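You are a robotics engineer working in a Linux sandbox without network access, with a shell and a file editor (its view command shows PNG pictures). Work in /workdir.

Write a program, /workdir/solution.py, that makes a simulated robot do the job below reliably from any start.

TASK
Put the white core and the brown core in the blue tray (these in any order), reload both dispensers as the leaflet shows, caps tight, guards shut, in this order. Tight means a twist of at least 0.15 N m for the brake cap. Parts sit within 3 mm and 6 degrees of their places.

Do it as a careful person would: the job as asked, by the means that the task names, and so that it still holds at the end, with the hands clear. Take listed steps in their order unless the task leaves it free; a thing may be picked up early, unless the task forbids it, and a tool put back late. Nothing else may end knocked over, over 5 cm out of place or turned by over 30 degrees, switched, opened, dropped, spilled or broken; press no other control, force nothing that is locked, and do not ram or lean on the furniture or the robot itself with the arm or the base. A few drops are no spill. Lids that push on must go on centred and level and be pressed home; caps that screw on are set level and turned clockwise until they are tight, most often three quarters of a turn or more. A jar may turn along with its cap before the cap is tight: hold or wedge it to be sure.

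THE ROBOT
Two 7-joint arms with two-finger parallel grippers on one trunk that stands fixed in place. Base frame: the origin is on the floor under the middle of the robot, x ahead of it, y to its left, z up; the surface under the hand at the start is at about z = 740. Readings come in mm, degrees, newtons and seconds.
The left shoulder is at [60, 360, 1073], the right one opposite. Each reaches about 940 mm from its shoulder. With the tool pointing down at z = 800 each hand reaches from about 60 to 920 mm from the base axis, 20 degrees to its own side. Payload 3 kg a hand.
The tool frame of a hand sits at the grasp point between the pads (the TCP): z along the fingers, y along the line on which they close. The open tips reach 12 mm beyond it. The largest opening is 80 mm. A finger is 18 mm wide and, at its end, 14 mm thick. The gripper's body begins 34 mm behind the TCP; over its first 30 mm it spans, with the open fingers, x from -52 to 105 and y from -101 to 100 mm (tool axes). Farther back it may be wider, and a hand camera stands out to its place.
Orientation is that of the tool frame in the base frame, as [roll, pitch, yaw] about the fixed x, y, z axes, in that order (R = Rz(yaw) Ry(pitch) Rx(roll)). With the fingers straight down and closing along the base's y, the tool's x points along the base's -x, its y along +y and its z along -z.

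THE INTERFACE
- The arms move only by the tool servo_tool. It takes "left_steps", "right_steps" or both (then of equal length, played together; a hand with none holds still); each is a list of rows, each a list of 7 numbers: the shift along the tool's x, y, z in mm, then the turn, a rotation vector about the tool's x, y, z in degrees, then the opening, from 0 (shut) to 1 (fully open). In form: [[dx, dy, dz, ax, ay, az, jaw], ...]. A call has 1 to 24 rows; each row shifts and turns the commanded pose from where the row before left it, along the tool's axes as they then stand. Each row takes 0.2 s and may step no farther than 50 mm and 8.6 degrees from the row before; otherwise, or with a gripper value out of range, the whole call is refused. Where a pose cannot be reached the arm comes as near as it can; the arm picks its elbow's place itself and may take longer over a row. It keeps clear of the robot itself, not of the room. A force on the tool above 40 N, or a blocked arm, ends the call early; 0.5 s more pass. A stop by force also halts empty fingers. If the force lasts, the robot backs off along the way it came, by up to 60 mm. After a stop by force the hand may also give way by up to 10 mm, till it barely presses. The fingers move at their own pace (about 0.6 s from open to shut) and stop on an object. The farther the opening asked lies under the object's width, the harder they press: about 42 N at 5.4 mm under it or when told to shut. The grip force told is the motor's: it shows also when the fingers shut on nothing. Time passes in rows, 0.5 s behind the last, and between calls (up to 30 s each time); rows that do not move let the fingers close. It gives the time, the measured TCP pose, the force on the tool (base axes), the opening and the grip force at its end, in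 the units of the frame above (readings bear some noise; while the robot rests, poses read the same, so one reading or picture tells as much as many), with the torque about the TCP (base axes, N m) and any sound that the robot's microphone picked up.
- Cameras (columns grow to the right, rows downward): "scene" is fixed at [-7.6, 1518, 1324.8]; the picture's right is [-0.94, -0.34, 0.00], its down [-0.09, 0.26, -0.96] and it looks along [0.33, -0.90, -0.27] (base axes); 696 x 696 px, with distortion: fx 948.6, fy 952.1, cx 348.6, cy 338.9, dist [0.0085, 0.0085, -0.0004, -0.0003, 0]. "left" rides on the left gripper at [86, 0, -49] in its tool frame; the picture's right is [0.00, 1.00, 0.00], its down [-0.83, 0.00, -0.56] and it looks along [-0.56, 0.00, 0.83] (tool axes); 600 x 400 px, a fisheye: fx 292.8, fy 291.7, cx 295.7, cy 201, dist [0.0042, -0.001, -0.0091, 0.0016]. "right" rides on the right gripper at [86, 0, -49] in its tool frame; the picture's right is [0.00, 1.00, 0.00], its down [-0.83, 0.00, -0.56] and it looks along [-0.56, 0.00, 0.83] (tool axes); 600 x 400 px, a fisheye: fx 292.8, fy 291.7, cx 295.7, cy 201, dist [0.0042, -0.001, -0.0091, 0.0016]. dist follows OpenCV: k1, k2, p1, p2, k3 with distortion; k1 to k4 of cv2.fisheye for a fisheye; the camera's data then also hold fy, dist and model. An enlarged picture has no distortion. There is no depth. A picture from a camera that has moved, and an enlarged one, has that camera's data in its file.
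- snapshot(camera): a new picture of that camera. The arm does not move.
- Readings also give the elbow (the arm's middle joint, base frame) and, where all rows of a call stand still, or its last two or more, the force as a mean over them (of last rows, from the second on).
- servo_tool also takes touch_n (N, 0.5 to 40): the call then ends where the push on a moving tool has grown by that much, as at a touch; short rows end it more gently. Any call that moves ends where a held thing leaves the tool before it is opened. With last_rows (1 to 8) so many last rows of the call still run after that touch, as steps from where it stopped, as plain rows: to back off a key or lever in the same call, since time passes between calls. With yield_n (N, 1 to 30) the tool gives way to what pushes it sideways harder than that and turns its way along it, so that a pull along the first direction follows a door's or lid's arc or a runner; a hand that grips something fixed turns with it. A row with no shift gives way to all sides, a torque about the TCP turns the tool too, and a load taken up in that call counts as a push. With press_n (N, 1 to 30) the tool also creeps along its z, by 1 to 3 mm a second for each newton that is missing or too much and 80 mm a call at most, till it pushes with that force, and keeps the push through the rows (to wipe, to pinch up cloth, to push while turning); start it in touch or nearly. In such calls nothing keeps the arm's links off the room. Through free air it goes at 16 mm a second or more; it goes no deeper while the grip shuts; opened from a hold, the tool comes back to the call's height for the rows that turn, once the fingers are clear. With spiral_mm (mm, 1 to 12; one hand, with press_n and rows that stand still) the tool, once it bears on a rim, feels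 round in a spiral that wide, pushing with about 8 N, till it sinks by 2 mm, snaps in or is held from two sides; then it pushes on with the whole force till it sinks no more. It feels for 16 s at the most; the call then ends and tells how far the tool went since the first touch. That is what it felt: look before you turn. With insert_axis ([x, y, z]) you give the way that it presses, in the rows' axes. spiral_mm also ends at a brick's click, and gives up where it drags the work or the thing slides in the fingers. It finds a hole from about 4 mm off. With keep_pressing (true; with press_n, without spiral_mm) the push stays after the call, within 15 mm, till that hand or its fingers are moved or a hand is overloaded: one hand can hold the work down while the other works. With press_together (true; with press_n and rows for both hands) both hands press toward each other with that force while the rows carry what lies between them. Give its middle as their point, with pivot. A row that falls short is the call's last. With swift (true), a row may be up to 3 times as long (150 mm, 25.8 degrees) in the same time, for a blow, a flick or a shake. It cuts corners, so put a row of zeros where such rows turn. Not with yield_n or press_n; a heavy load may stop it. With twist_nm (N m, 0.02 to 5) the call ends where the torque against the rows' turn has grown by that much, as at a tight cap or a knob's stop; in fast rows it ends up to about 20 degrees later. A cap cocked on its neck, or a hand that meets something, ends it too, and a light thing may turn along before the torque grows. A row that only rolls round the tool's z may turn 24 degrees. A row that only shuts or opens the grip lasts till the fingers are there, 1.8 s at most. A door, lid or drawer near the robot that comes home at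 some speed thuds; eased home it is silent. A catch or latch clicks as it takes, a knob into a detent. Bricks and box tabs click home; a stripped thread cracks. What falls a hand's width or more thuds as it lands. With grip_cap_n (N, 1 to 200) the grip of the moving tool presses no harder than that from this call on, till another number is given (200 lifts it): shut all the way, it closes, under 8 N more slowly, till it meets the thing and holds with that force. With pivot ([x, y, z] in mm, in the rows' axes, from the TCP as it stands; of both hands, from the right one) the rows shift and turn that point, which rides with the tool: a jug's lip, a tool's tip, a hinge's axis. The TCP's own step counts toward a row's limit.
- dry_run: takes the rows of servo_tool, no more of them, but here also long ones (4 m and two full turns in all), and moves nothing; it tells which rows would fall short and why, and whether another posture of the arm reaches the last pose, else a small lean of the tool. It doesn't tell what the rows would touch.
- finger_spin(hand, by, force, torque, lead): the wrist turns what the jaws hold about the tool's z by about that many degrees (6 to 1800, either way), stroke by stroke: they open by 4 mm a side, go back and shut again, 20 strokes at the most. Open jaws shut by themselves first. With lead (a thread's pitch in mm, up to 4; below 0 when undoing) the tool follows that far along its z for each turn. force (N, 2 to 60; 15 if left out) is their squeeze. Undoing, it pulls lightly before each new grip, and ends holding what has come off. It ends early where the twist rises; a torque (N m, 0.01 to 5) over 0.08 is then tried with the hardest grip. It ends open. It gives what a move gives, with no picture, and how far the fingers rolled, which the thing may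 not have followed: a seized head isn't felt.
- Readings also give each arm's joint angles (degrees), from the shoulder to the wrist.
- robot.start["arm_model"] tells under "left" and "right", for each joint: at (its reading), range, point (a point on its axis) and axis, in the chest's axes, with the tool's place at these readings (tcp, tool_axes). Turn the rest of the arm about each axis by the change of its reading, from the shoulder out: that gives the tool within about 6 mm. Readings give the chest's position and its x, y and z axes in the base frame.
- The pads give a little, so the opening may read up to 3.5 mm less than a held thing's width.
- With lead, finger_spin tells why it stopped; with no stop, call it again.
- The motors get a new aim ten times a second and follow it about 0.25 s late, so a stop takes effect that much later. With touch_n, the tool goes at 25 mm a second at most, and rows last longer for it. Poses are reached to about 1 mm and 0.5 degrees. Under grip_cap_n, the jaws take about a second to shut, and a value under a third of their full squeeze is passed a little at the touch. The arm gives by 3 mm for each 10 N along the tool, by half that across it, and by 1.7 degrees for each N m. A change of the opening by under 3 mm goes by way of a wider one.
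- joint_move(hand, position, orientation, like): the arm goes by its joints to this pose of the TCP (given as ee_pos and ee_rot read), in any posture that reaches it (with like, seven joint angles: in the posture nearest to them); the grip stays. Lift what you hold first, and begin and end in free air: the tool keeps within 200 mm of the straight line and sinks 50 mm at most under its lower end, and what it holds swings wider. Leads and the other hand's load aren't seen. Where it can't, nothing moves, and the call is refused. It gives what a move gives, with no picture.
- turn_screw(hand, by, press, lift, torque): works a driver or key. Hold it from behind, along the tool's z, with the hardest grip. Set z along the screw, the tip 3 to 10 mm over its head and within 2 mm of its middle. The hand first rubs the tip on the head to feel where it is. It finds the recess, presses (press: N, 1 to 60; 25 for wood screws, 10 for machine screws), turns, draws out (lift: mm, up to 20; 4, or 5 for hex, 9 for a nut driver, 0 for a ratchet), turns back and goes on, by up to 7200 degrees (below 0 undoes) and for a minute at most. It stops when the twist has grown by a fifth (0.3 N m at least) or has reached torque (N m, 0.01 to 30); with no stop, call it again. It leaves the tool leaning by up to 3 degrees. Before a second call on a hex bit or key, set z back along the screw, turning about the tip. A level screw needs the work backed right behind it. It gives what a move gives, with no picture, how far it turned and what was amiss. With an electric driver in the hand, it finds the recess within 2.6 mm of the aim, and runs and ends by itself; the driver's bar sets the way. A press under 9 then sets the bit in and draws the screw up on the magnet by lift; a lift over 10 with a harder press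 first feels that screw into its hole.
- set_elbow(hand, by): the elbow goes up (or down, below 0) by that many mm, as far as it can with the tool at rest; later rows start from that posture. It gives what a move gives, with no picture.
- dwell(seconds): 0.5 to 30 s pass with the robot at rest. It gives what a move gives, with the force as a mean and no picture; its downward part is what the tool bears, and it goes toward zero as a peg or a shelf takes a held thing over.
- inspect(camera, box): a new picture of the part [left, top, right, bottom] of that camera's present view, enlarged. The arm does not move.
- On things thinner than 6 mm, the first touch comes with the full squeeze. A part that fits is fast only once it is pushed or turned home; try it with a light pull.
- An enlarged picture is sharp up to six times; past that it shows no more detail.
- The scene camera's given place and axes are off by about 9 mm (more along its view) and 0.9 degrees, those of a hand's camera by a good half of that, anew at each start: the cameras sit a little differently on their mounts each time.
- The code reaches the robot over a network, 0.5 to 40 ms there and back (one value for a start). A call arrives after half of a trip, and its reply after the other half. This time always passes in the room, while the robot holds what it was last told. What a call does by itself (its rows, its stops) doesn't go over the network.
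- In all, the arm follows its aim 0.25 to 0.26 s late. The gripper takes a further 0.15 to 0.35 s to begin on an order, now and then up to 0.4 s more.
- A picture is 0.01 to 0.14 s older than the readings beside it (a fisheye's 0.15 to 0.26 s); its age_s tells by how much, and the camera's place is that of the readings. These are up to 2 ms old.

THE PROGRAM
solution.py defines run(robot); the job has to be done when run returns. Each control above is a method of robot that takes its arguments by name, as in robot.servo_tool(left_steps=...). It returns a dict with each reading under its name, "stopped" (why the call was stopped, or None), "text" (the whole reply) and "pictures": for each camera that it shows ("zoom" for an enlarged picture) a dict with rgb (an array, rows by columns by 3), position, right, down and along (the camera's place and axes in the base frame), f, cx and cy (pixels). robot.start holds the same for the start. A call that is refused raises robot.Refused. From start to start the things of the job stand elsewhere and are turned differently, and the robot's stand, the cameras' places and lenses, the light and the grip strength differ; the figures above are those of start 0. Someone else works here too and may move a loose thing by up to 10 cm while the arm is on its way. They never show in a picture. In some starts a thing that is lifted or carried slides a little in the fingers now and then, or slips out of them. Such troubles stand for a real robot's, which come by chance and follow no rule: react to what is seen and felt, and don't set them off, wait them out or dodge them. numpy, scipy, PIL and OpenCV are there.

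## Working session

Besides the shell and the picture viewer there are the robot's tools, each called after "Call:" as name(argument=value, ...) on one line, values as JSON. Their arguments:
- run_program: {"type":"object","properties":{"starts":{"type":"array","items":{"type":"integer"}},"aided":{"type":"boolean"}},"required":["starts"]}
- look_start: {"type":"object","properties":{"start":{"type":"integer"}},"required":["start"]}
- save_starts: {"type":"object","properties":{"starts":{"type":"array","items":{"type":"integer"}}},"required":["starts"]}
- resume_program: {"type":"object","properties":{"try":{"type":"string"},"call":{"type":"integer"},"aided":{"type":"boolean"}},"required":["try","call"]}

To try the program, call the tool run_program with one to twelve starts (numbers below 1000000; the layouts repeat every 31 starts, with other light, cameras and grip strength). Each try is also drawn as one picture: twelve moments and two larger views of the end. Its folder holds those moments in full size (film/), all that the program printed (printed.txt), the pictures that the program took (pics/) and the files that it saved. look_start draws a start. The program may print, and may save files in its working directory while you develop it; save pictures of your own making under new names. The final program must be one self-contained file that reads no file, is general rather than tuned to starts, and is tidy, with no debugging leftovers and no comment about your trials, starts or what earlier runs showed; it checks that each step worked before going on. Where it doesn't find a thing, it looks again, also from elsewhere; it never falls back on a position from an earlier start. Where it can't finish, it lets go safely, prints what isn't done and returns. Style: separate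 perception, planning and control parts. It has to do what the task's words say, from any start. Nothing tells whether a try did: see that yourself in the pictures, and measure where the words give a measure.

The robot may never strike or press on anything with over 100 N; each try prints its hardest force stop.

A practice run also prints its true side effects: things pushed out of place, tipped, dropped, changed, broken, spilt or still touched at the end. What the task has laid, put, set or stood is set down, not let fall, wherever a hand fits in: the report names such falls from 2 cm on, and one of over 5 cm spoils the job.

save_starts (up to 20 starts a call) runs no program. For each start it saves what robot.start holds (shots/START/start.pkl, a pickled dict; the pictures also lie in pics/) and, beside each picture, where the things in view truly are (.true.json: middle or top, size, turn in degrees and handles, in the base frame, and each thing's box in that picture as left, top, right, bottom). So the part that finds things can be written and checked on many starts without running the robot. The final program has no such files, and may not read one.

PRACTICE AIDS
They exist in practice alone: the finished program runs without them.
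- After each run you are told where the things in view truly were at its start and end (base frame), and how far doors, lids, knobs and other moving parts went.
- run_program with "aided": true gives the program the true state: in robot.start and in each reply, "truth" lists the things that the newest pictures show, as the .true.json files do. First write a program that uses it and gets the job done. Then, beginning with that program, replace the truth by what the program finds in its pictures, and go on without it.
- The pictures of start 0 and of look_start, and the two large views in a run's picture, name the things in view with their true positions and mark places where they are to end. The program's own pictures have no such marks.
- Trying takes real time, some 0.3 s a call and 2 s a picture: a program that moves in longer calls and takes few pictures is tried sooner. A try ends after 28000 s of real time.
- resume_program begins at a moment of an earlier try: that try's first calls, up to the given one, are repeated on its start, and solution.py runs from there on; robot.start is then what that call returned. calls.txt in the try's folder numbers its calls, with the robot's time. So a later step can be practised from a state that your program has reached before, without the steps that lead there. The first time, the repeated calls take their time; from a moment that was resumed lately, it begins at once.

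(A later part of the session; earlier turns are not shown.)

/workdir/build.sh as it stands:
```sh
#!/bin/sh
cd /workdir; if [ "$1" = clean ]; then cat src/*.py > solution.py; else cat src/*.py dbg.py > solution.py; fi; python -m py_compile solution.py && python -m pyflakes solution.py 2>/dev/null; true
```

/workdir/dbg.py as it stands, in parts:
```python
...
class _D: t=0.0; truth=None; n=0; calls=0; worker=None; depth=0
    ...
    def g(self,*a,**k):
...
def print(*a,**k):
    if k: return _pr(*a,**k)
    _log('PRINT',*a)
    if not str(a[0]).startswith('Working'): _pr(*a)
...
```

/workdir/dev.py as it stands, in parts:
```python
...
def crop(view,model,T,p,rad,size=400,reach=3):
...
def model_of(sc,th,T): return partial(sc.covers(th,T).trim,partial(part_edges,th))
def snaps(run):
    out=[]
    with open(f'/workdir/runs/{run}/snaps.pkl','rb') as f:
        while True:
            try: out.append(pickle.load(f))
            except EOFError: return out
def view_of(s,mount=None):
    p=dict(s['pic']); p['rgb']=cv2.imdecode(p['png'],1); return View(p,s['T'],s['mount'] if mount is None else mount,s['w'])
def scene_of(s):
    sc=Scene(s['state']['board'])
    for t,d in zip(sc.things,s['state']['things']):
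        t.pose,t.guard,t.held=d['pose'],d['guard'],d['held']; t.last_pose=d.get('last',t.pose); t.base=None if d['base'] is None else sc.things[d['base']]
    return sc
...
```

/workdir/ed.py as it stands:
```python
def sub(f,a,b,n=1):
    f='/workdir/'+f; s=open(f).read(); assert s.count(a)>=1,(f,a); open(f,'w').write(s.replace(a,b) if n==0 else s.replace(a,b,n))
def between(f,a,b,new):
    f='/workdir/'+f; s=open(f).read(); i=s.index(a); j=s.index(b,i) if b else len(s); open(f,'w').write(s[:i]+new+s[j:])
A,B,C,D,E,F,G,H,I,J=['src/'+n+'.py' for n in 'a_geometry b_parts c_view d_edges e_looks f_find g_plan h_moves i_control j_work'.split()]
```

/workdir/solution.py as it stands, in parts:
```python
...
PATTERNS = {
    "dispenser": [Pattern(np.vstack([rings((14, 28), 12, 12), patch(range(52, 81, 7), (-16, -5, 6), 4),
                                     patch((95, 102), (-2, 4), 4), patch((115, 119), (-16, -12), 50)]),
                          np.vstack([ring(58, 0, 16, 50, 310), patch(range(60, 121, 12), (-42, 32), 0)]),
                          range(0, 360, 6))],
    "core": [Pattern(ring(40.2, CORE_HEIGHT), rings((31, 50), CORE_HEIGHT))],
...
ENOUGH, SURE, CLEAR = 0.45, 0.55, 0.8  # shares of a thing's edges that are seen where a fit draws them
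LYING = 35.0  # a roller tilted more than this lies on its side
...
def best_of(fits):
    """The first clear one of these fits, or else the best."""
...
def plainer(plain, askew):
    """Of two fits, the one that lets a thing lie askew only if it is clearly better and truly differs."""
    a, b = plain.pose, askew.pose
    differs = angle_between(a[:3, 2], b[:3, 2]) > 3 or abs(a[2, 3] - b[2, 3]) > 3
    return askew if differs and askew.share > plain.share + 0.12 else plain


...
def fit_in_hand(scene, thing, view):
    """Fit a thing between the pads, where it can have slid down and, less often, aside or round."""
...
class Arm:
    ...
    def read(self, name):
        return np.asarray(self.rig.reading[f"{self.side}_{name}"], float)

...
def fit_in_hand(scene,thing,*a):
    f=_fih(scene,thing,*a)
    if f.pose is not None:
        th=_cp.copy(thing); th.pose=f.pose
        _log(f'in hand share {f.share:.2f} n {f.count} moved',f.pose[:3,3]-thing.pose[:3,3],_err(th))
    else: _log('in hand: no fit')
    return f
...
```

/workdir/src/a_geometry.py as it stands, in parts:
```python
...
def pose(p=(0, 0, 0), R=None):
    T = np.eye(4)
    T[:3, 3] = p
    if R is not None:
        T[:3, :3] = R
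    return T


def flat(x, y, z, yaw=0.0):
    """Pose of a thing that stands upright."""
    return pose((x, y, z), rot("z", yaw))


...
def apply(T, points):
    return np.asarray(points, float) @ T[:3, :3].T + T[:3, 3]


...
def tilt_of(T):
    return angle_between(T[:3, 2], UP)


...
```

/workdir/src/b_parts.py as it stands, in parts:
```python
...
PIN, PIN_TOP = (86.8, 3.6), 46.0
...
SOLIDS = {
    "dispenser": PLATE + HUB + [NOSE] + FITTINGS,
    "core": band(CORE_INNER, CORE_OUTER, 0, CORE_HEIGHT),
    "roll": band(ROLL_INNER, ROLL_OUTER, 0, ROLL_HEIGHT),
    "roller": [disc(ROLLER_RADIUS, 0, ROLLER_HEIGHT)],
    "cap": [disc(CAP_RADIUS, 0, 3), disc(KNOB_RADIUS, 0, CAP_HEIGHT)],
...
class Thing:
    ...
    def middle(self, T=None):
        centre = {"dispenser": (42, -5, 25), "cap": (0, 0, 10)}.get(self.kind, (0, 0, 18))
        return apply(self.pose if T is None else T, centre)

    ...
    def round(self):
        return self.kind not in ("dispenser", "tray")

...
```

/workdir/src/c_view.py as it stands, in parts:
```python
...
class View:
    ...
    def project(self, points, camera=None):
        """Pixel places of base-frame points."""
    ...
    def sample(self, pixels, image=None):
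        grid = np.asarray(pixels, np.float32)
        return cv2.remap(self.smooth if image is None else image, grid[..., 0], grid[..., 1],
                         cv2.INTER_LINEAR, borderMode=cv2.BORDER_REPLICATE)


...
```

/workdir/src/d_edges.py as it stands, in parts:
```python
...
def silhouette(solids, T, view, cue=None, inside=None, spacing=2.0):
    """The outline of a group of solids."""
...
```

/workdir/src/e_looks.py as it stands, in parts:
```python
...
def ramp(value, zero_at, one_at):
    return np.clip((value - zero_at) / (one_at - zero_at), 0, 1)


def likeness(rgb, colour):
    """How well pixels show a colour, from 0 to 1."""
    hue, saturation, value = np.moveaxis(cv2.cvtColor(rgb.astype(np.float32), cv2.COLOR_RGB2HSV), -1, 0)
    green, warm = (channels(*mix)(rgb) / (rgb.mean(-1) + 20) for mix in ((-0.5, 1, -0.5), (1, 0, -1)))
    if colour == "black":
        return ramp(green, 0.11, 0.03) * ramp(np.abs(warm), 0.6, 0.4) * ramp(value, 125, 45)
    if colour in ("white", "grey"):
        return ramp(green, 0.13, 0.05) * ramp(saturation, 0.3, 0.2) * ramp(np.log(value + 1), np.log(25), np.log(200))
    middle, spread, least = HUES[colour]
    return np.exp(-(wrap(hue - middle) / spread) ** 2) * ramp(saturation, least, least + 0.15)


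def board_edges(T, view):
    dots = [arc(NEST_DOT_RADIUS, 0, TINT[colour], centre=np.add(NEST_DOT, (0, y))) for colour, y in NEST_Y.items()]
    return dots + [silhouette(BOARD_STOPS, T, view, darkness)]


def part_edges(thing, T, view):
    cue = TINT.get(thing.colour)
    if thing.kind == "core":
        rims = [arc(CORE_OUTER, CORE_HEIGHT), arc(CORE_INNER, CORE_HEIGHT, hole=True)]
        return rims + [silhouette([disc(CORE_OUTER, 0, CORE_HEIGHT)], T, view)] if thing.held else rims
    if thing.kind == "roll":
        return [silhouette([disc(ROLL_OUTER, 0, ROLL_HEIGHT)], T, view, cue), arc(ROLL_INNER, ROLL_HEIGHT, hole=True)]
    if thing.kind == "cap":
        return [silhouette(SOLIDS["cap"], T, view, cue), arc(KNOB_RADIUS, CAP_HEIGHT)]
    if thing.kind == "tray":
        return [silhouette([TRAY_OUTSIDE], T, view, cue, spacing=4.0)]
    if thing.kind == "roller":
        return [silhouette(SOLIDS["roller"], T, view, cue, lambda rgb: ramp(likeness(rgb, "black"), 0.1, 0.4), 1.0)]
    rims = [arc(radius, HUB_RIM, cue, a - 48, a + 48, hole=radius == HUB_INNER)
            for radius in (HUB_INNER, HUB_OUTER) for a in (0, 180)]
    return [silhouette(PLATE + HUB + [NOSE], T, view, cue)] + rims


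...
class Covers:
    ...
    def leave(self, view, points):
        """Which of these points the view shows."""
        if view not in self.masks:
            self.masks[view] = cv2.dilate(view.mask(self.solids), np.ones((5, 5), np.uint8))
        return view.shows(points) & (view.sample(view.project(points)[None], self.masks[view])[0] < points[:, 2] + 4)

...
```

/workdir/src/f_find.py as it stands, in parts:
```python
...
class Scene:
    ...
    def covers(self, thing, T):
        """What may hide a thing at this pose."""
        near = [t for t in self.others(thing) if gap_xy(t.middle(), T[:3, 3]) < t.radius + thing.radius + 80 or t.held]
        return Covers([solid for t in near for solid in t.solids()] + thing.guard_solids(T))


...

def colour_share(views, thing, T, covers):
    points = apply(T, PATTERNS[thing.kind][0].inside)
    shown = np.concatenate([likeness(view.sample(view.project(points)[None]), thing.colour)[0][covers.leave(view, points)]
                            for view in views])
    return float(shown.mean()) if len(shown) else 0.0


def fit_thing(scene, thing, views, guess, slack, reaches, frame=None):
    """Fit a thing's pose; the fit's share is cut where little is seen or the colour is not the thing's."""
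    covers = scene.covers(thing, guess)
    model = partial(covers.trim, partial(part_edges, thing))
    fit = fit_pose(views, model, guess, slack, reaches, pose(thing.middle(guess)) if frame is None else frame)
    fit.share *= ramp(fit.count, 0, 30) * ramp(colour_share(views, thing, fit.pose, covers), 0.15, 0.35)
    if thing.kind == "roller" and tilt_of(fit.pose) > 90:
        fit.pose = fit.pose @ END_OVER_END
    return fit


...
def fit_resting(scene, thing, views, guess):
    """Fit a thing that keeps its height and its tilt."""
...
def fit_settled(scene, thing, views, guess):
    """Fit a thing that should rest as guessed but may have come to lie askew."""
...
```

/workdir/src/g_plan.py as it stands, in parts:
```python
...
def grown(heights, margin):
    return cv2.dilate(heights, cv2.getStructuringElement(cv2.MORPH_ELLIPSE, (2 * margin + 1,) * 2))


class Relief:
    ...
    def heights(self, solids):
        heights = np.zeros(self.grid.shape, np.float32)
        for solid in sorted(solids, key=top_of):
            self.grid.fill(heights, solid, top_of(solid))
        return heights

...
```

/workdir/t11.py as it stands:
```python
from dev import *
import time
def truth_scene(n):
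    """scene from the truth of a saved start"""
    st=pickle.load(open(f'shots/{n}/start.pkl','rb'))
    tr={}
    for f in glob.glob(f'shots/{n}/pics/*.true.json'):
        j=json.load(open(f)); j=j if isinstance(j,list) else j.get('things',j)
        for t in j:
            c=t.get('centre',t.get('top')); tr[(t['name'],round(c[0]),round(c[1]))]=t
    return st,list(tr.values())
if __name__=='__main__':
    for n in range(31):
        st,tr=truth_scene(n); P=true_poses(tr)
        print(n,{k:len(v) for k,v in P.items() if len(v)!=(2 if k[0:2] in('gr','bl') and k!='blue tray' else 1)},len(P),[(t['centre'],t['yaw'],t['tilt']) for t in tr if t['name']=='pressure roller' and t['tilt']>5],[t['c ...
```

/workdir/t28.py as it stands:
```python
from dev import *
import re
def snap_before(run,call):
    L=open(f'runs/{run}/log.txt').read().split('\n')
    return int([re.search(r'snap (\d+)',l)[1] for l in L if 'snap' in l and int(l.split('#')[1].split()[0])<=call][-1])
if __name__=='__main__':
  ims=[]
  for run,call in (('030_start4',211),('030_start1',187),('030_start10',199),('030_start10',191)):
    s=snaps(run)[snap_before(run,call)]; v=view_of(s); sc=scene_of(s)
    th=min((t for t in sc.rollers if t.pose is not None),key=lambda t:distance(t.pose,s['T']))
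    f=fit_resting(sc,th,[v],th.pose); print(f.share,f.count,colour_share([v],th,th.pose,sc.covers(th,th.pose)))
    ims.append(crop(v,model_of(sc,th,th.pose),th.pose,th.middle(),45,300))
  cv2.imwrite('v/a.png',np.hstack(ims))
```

View /workdir/v/a.png

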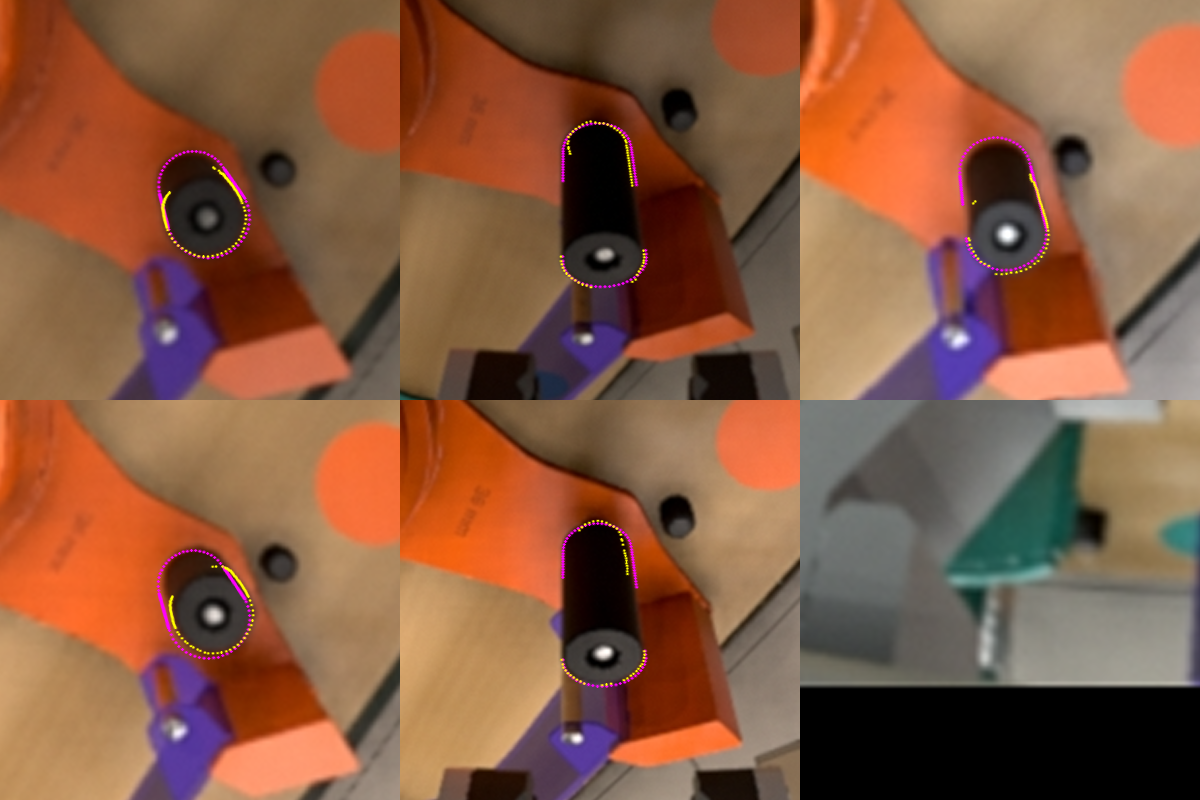

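```bash
cd /workdir && export OMP_NUM_THREADS=1 OPENBLAS_NUM_THREADS=1 && python - <<'E'
from ed import *
sub(G,"    return cv2.dilate(heights, cv2.getStructuringElement(cv2.MORPH_ELLIPSE, (2 * margin + 1,) * 2))","    return cv2.dilate(heights.astype(np.float32), cv2.getStructuringElement(cv2.MORPH_ELLIPSE, (2 * margin + 1,) * 2))")
sub(E,'''def likeness(rgb, colour):
    """How well pixels show a colour, from 0 to 1."""''','''def likeness(rgb, colour, sheen=0.0):
    """How well pixels show a colour, from 0 to 1; black may have a sheen of the colours around it."""''')
sub(E,"ramp(np.abs(warm), 0.6, 0.4)","ramp(np.abs(warm) - sheen, 0.6, 0.4)")
sub(E,'''        return [silhouette(SOLIDS["roller"], T, view, cue, lambda rgb: ramp(likeness(rgb, "black"), 0.1, 0.4), 1.0)]''',
'''        return [silhouette(SOLIDS["roller"], T, view, cue, lambda rgb: ramp(likeness(rgb, "black", 0.45), 0.1, 0.4), 1.0)]''')
E
cat > t39.py <<'E'
"""all check views of rollers on pins in runs"""
from t28 import *
ims=[]
for run in sys.argv[1:]:
    S=snaps(run); seen=0
    for i,s in enumerate(S):
        if not s['state']: continue
        sc=scene_of(s)
        for th in sc.rollers:
            if th.pose is None or th.held or th.base is None or th.base.pose is None: continue
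            d=th.base; T=d.pose@flat(*PIN,12); v=view_of(s)
            first=S[i-1]['state']['things'][sc.things.index(th)]['held']
            if not first: continue
            f=fit_resting(sc,th,[v],T); g=fit_settled(sc,th,[v],T)
            print(run,i,d.colour,round(f.share,2),f.count,(f.pose[:3,3]-T[:3,3]).round(1),'settled',round(g.share,2),round(tilt_of(g.pose),1),round(g.pose[2,3]-T[2,3],1),'col',round(colour_share([v],th,T,sc.covers(th,T)),2))
            ims.append(crop(v,model_of(sc,th,f.pose),f.pose,th.middle(T),30,240))
while len(ims)%7: ims.append(ims[0]*0)
cv2.imwrite('v/a.png',np.vstack([np.hstack(ims[i:i+7]) for i in range(0,len(ims),7)]))
E
python t39.py 033_start{1,2,4,5,6,7,9,20,21,25} 031_start{10,17}
```

```text
033_start1 35 teal 0.85 98 [-1.2 -0.4  0. ] settled 0.85 0.0 0.0 col 0.86
033_start1 39 teal 0.86 101 [-1.4  0.6  0. ] settled 0.86 0.0 0.0 col 0.92
033_start1 44 teal 0.84 97 [-0.3  0.4  0. ] settled 0.84 0.0 0.0 col 0.93
033_start1 47 teal 0.83 95 [ 0.5 -0.4  0. ] settled 0.83 0.0 0.0 col 0.88
033_start1 50 orange 0.98 122 [-0.1 -1.6  0. ] settled 0.98 0.0 0.0 col 0.83
033_start2 42 teal 0.98 123 [ 0.4 -0.7  0. ] settled 0.98 0.0 0.0 col 0.95
033_start2 45 orange 1.0 107 [ 1.2 -0.5  0. ] settled 1.0 0.0 0.0 col 0.45
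033_start4 43 teal 0.86 107 [1.4 0.3 0. ] settled 0.86 0.0 0.0 col 0.89
033_start4 46 orange 0.84 105 [ 0.2 -0.7  0. ] settled 0.84 0.0 0.0 col 0.88
033_start5 51 teal 0.97 121 [-0.3 -0.5  0. ] settled 0.97 0.0 0.0 col 0.93
033_start5 54 orange 0.98 122 [-0.6 -0.2  0. ] settled 0.98 0.0 0.0 col 0.94
033_start6 56 teal 1.0 125 [-0.4 -0.3  0. ] settled 1.0 0.0 0.0 col 0.94
033_start6 59 orange 1.0 125 [0.6 0.5 0. ] settled 1.0 0.0 0.0 col 0.87
033_start7 41 teal 0.64 80 [0.5 1.2 0. ] settled 0.64 0.0 0.0 col 0.84
033_start7 44 orange 0.96 120 [-0.3  0.3  0. ] settled 0.96 0.0 0.0 col 0.87
033_start9 41 teal 0.81 101 [0.8 1.  0. ] settled 0.81 0.0 0.0 col 0.95
033_start9 44 orange 1.0 125 [1.1 1.  0. ] settled 1.0 0.0 0.0 col 0.81
033_start20 44 teal 0.82 103 [0.4 1.4 0. ] settled 0.82 0.0 0.0 col 0.88
033_start20 47 orange 0.97 121 [0.8 1.  0. ] settled 0.97 0.0 0.0 col 0.72
033_start21 38 teal 1.0 125 [-0.3 -0.3  0. ] settled 1.0 0.0 0.0 col 0.97
033_start21 41 orange 0.97 92 [0.  0.5 0. ] settled 0.97 0.0 0.0 col 0.35
033_start25 41 teal 0.91 106 [-0.4  1.   0. ] settled 0.91 0.0 0.0 col 0.86
033_start25 44 teal 0.91 106 [-0.9  1.1  0. ] settled 0.91 0.0 0.0 col 0.93
033_start25 47 orange 1.0 125 [0.9 0.6 0. ] settled 1.0 0.0 0.0 col 0.8
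031_start10 39 teal 0.67 80 [-1.2  0.9  0. ] settled 0.67 0.0 0.0 col 0.86
031_start10 42 orange 1.0 125 [-0.5  1.1  0. ] settled 1.0 0.0 0.0 col 0.97
031_start17 39 teal 0.54 50 [0.1 2.2 0. ] settled 0.54 0.0 0.0 col 0.4
```

View /workdir/v/a.png

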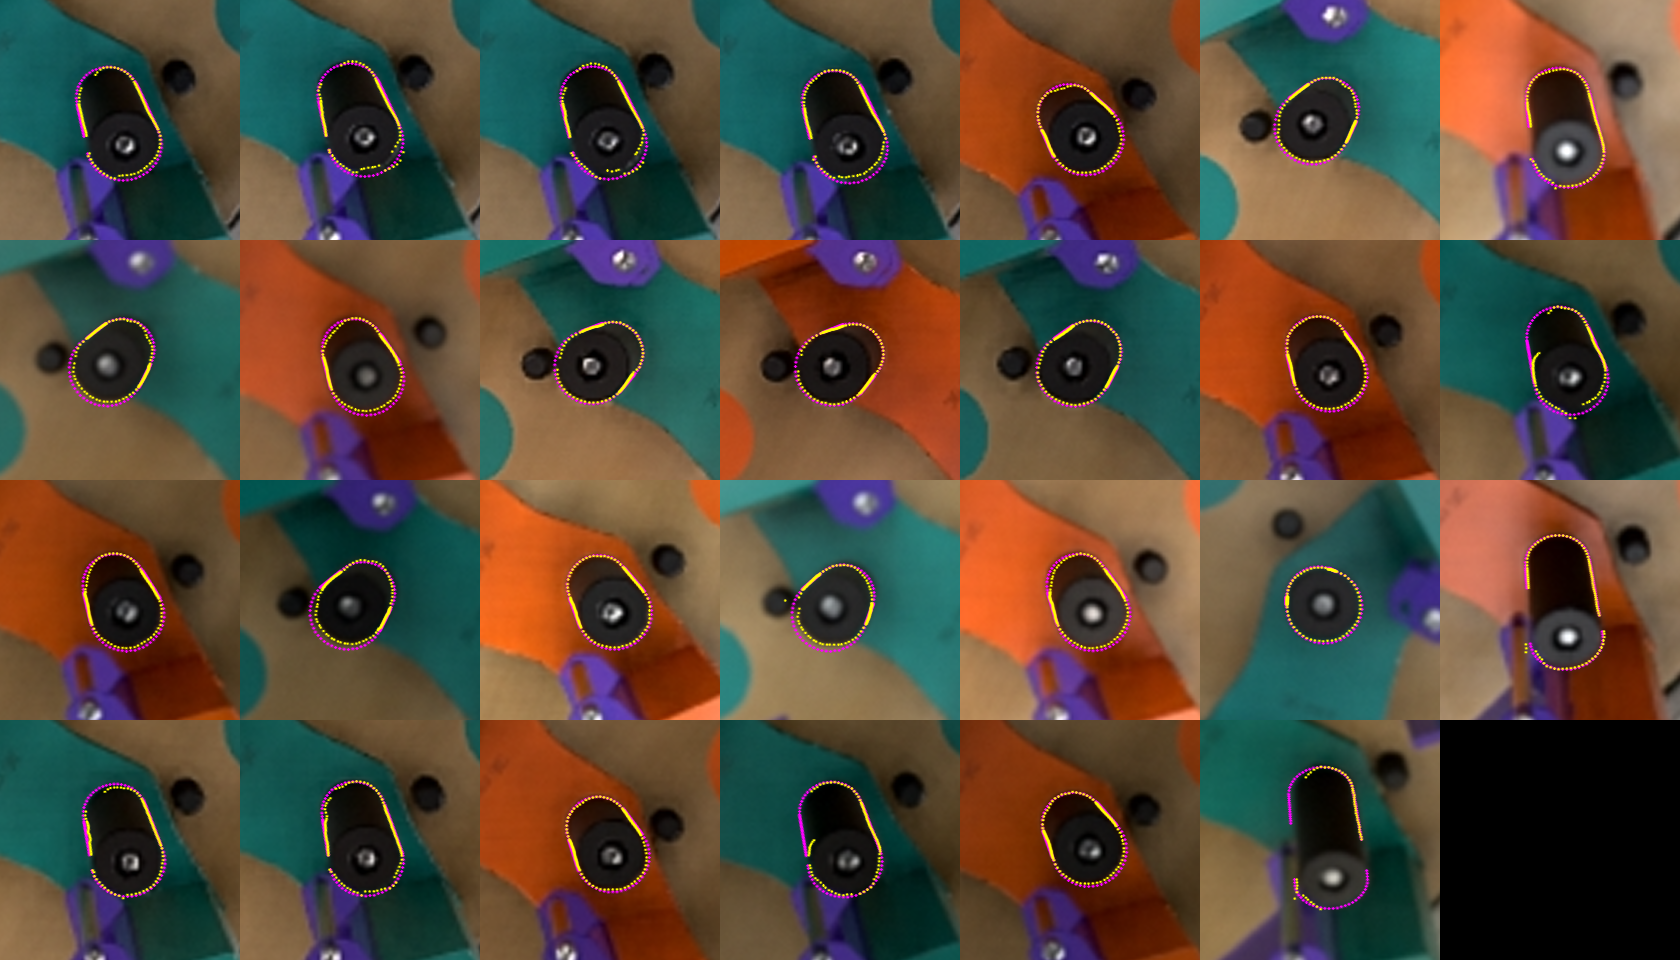

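```bash
cd /workdir && export OMP_NUM_THREADS=1 OPENBLAS_NUM_THREADS=1 && python - <<'E'
from ed import *
sub(E,'''def likeness(rgb, colour, sheen=0.0):
    """How well pixels show a colour, from 0 to 1; black may have a sheen of the colours around it."""''','''def likeness(rgb, colour, sheen=False):
    """How well pixels show a colour, from 0 to 1; with sheen, black may mirror the colours around it."""''')
sub(E,'''ramp(green, 0.11, 0.03) * ramp(np.abs(warm) - sheen, 0.6, 0.4)''','''ramp(green - 0.06 * sheen, 0.11, 0.03) * ramp(np.abs(warm) - 0.45 * sheen, 0.6, 0.4)''')
sub(E,'''        return [silhouette(SOLIDS["roller"], T, view, cue, lambda rgb: ramp(likeness(rgb, "black", 0.45), 0.1, 0.4), 1.0)]''',
'''        return [silhouette(SOLIDS["roller"], T, view, cue, is_black, 1.0)]''')
sub(E,"def board_edges(",'''def is_black(rgb):
    return ramp(likeness(rgb, "black", sheen=True), 0.1, 0.4)


def board_edges(''')
between(F,"def colour_share(","def fit_thing(",'''def colour_share(views, thing, T, covers):
    points = apply(T, PATTERNS[thing.kind][0].inside)
    shown = np.vstack([view.sample(view.project(points)[None])[0][covers.leave(view, points)] for view in views])
    return float(likeness(shown[None], thing.colour, sheen=True).mean()) if len(shown) else 0.0


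''')
E
python t39.py 033_start{1,2,7,9,20,21} 031_start{10,17} | cut -c1-100; cat t37.py; (python t37.py 033_start{1,2,4,5,6} 031_start10 > /tmp/a.txt 2>&1 & python t37.py 033_start{7,9,20,21,25} 030_start30 > /tmp/b.txt 2>&1; wait); cat /tmp/a.txt /tmp/b.txt | cut -c1-250
```

```text
033_start1 35 teal 0.89 102 [-1.  -0.5  0. ] settled 0.89 0.0 0.0 col 0.95
033_start1 39 teal 0.89 105 [-1.8  0.8  0. ] settled 0.89 0.0 0.0 col 0.95
033_start1 44 teal 0.89 104 [-0.6  0.5  0. ] settled 0.89 0.0 0.0 col 1.0
033_start1 47 teal 0.85 98 [ 0.3 -0.3  0. ] settled 0.85 0.0 0.0 col 0.97
033_start1 50 orange 0.98 122 [-0.1 -1.6  0. ] settled 0.98 0.0 0.0 col 0.94
033_start2 42 teal 1.0 125 [ 0.3 -0.9  0. ] settled 1.0 0.0 0.0 col 0.95
033_start2 45 orange 1.0 107 [ 1.2 -0.5  0. ] settled 1.0 0.0 0.0 col 0.82
033_start7 41 teal 0.77 96 [0.6 1.3 0. ] settled 0.77 0.0 0.0 col 0.93
033_start7 44 orange 0.96 120 [-0.3  0.3  0. ] settled 0.96 0.0 0.0 col 0.97
033_start9 41 teal 0.96 120 [0.6 0.2 0. ] settled 0.96 0.0 0.0 col 0.96
033_start9 44 orange 1.0 125 [1.1 1.  0. ] settled 1.0 0.0 0.0 col 0.88
033_start20 44 teal 0.86 108 [0.3 0.7 0. ] settled 0.86 0.0 0.0 col 0.88
033_start20 47 orange 0.97 121 [0.8 1.  0. ] settled 0.97 0.0 0.0 col 0.82
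033_start21 38 teal 1.0 125 [-0.3 -0.3  0. ] settled 1.0 0.0 0.0 col 0.97
033_start21 41 orange 0.97 92 [0.  0.5 0. ] settled 0.97 0.0 0.0 col 0.96
031_start10 39 teal 0.72 86 [-1.2  0.9  0. ] settled 0.72 0.0 0.0 col 0.96
031_start10 42 orange 1.0 125 [-0.5  1.1  0. ] settled 1.0 0.0 0.0 col 0.97
031_start17 39 teal 0.66 60 [0.6 2.2 0. ] settled 1.0 2.4 -5.9 col 0.89
from dev import *
import time
for run in sys.argv[1:]:
    sc,views,S=first_views(run); t0=time.time(); out=[]
    truth=[t for s in S[:len(views)] for t in s['truth']]; P=true_poses(truth)
    update_scene(sc,views,sc.things); t1=time.time()
    for th in sc.things:
        if th.pose is None: out.append(f'NONE {th}'); continue
        f=fit_resting(sc,th,best_views(views,th,th.pose),th.pose)
        L=P[f'{th.colour} {th.kind}']
        e=min(gap_xy(th.middle(),th.middle(T)) for T in L) if L else -1
        out.append(f'{f.share:.2f}'+(f' t{tilt_of(th.pose):.0f}' if tilt_of(th.pose)>.1 else '')+(f' !!{th.kind}{e:.1f}' if e>2 else ''))
    print(run,'|'.join(out),round(t1-t0),flush=True)
033_start1 0.80|0.87|0.83|0.93|0.88|0.93|0.87|0.97|0.96|1.00|0.97 39
033_start2 0.83|0.84|0.92|0.96|0.88|0.89|0.94|0.92|0.98|0.94|1.00 37
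033_start4 0.74|0.93|0.88|0.93|0.87|0.84 t0|0.98|0.94|0.90|0.85|1.00 40
033_start5 0.82|0.84|0.88|0.96|0.91|0.94|0.86|0.94|0.91|0.95|0.96 38
033_start6 0.85|0.85|0.81|0.92|0.89|0.83|0.99|1.00|0.93|1.00|1.00 28
031_start10 0.74|0.80|0.93|0.92|0.86|0.83|0.90|0.96|0.95|0.97|0.69 t90 32
033_start7 0.83|0.95|0.85|0.90|0.90|0.81 t1|0.94|0.94|0.92|1.00|1.00 41
033_start9 0.80|0.85|0.82|0.91|0.89|0.99|0.96|0.98|0.97|1.00|1.00 39
033_start20 0.81|0.79|0.97|0.93|0.89|1.00|0.88|0.99|0.74|0.93|0.94 39
033_start21 0.75|0.83|0.85|0.92|0.88|1.00|0.88|0.92|0.89|0.95|0.96 36
033_start25 0.83|0.84|0.69|0.92|0.88|0.88|0.99|0.93|0.96|1.00|1.00 29
030_start30 0.87|0.84|0.83|0.97|0.91|0.87|1.00|0.95|0.84|1.00|0.95 t68 36
```

```bash
cd /workdir && export OMP_NUM_THREADS=1 OPENBLAS_NUM_THREADS=1 && python - <<'E'
from ed import *
between(F,"def fit_settled(","def fit_in_hand(",'''def fit_settled(scene, thing, views, guess):
    """Fit a thing that should rest as guessed but may have come to lie askew."""
    resting = fit_resting(scene, thing, views, guess)
    standing_roller = thing.kind == "roller" and tilt_of(guess) < LYING
    if standing_roller or not 0.1 < resting.share < CLEAR:
        return resting
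    askew = best_of(fit_thing(scene, thing, views, resting.pose, (8, 8, 5, 6, 6, 6), reaches)
                    for reaches in ((5, 4, 3), (12, 8, 6, 4, 3)))
    sunk = thing.done and thing.middle(askew.pose)[2] < thing.middle(guess)[2] - 1.5
    return resting if sunk else plainer(resting, askew)


''')
E
./build.sh && python -c "import ast;ast.parse(open('solution.py').read())" && timeout 200 python sim.py 4 | cut -c1-300
```

```text
4 [543. -85.] [L wcor l10 via [-57 351] c0] [R wcor l0 c0] [R bcor l0 c2] [R tdis l0 c0] [L odis l25 c0] [R brol l0 c2] [L brol l0 c2] [L rrol l10 c4] [R yrol l10 c4] [L gcap l0 c0] tw-1 sp65 [L gcap l20 c0] tw+1 sp68 g-1 c0 g+1 c0 19
```

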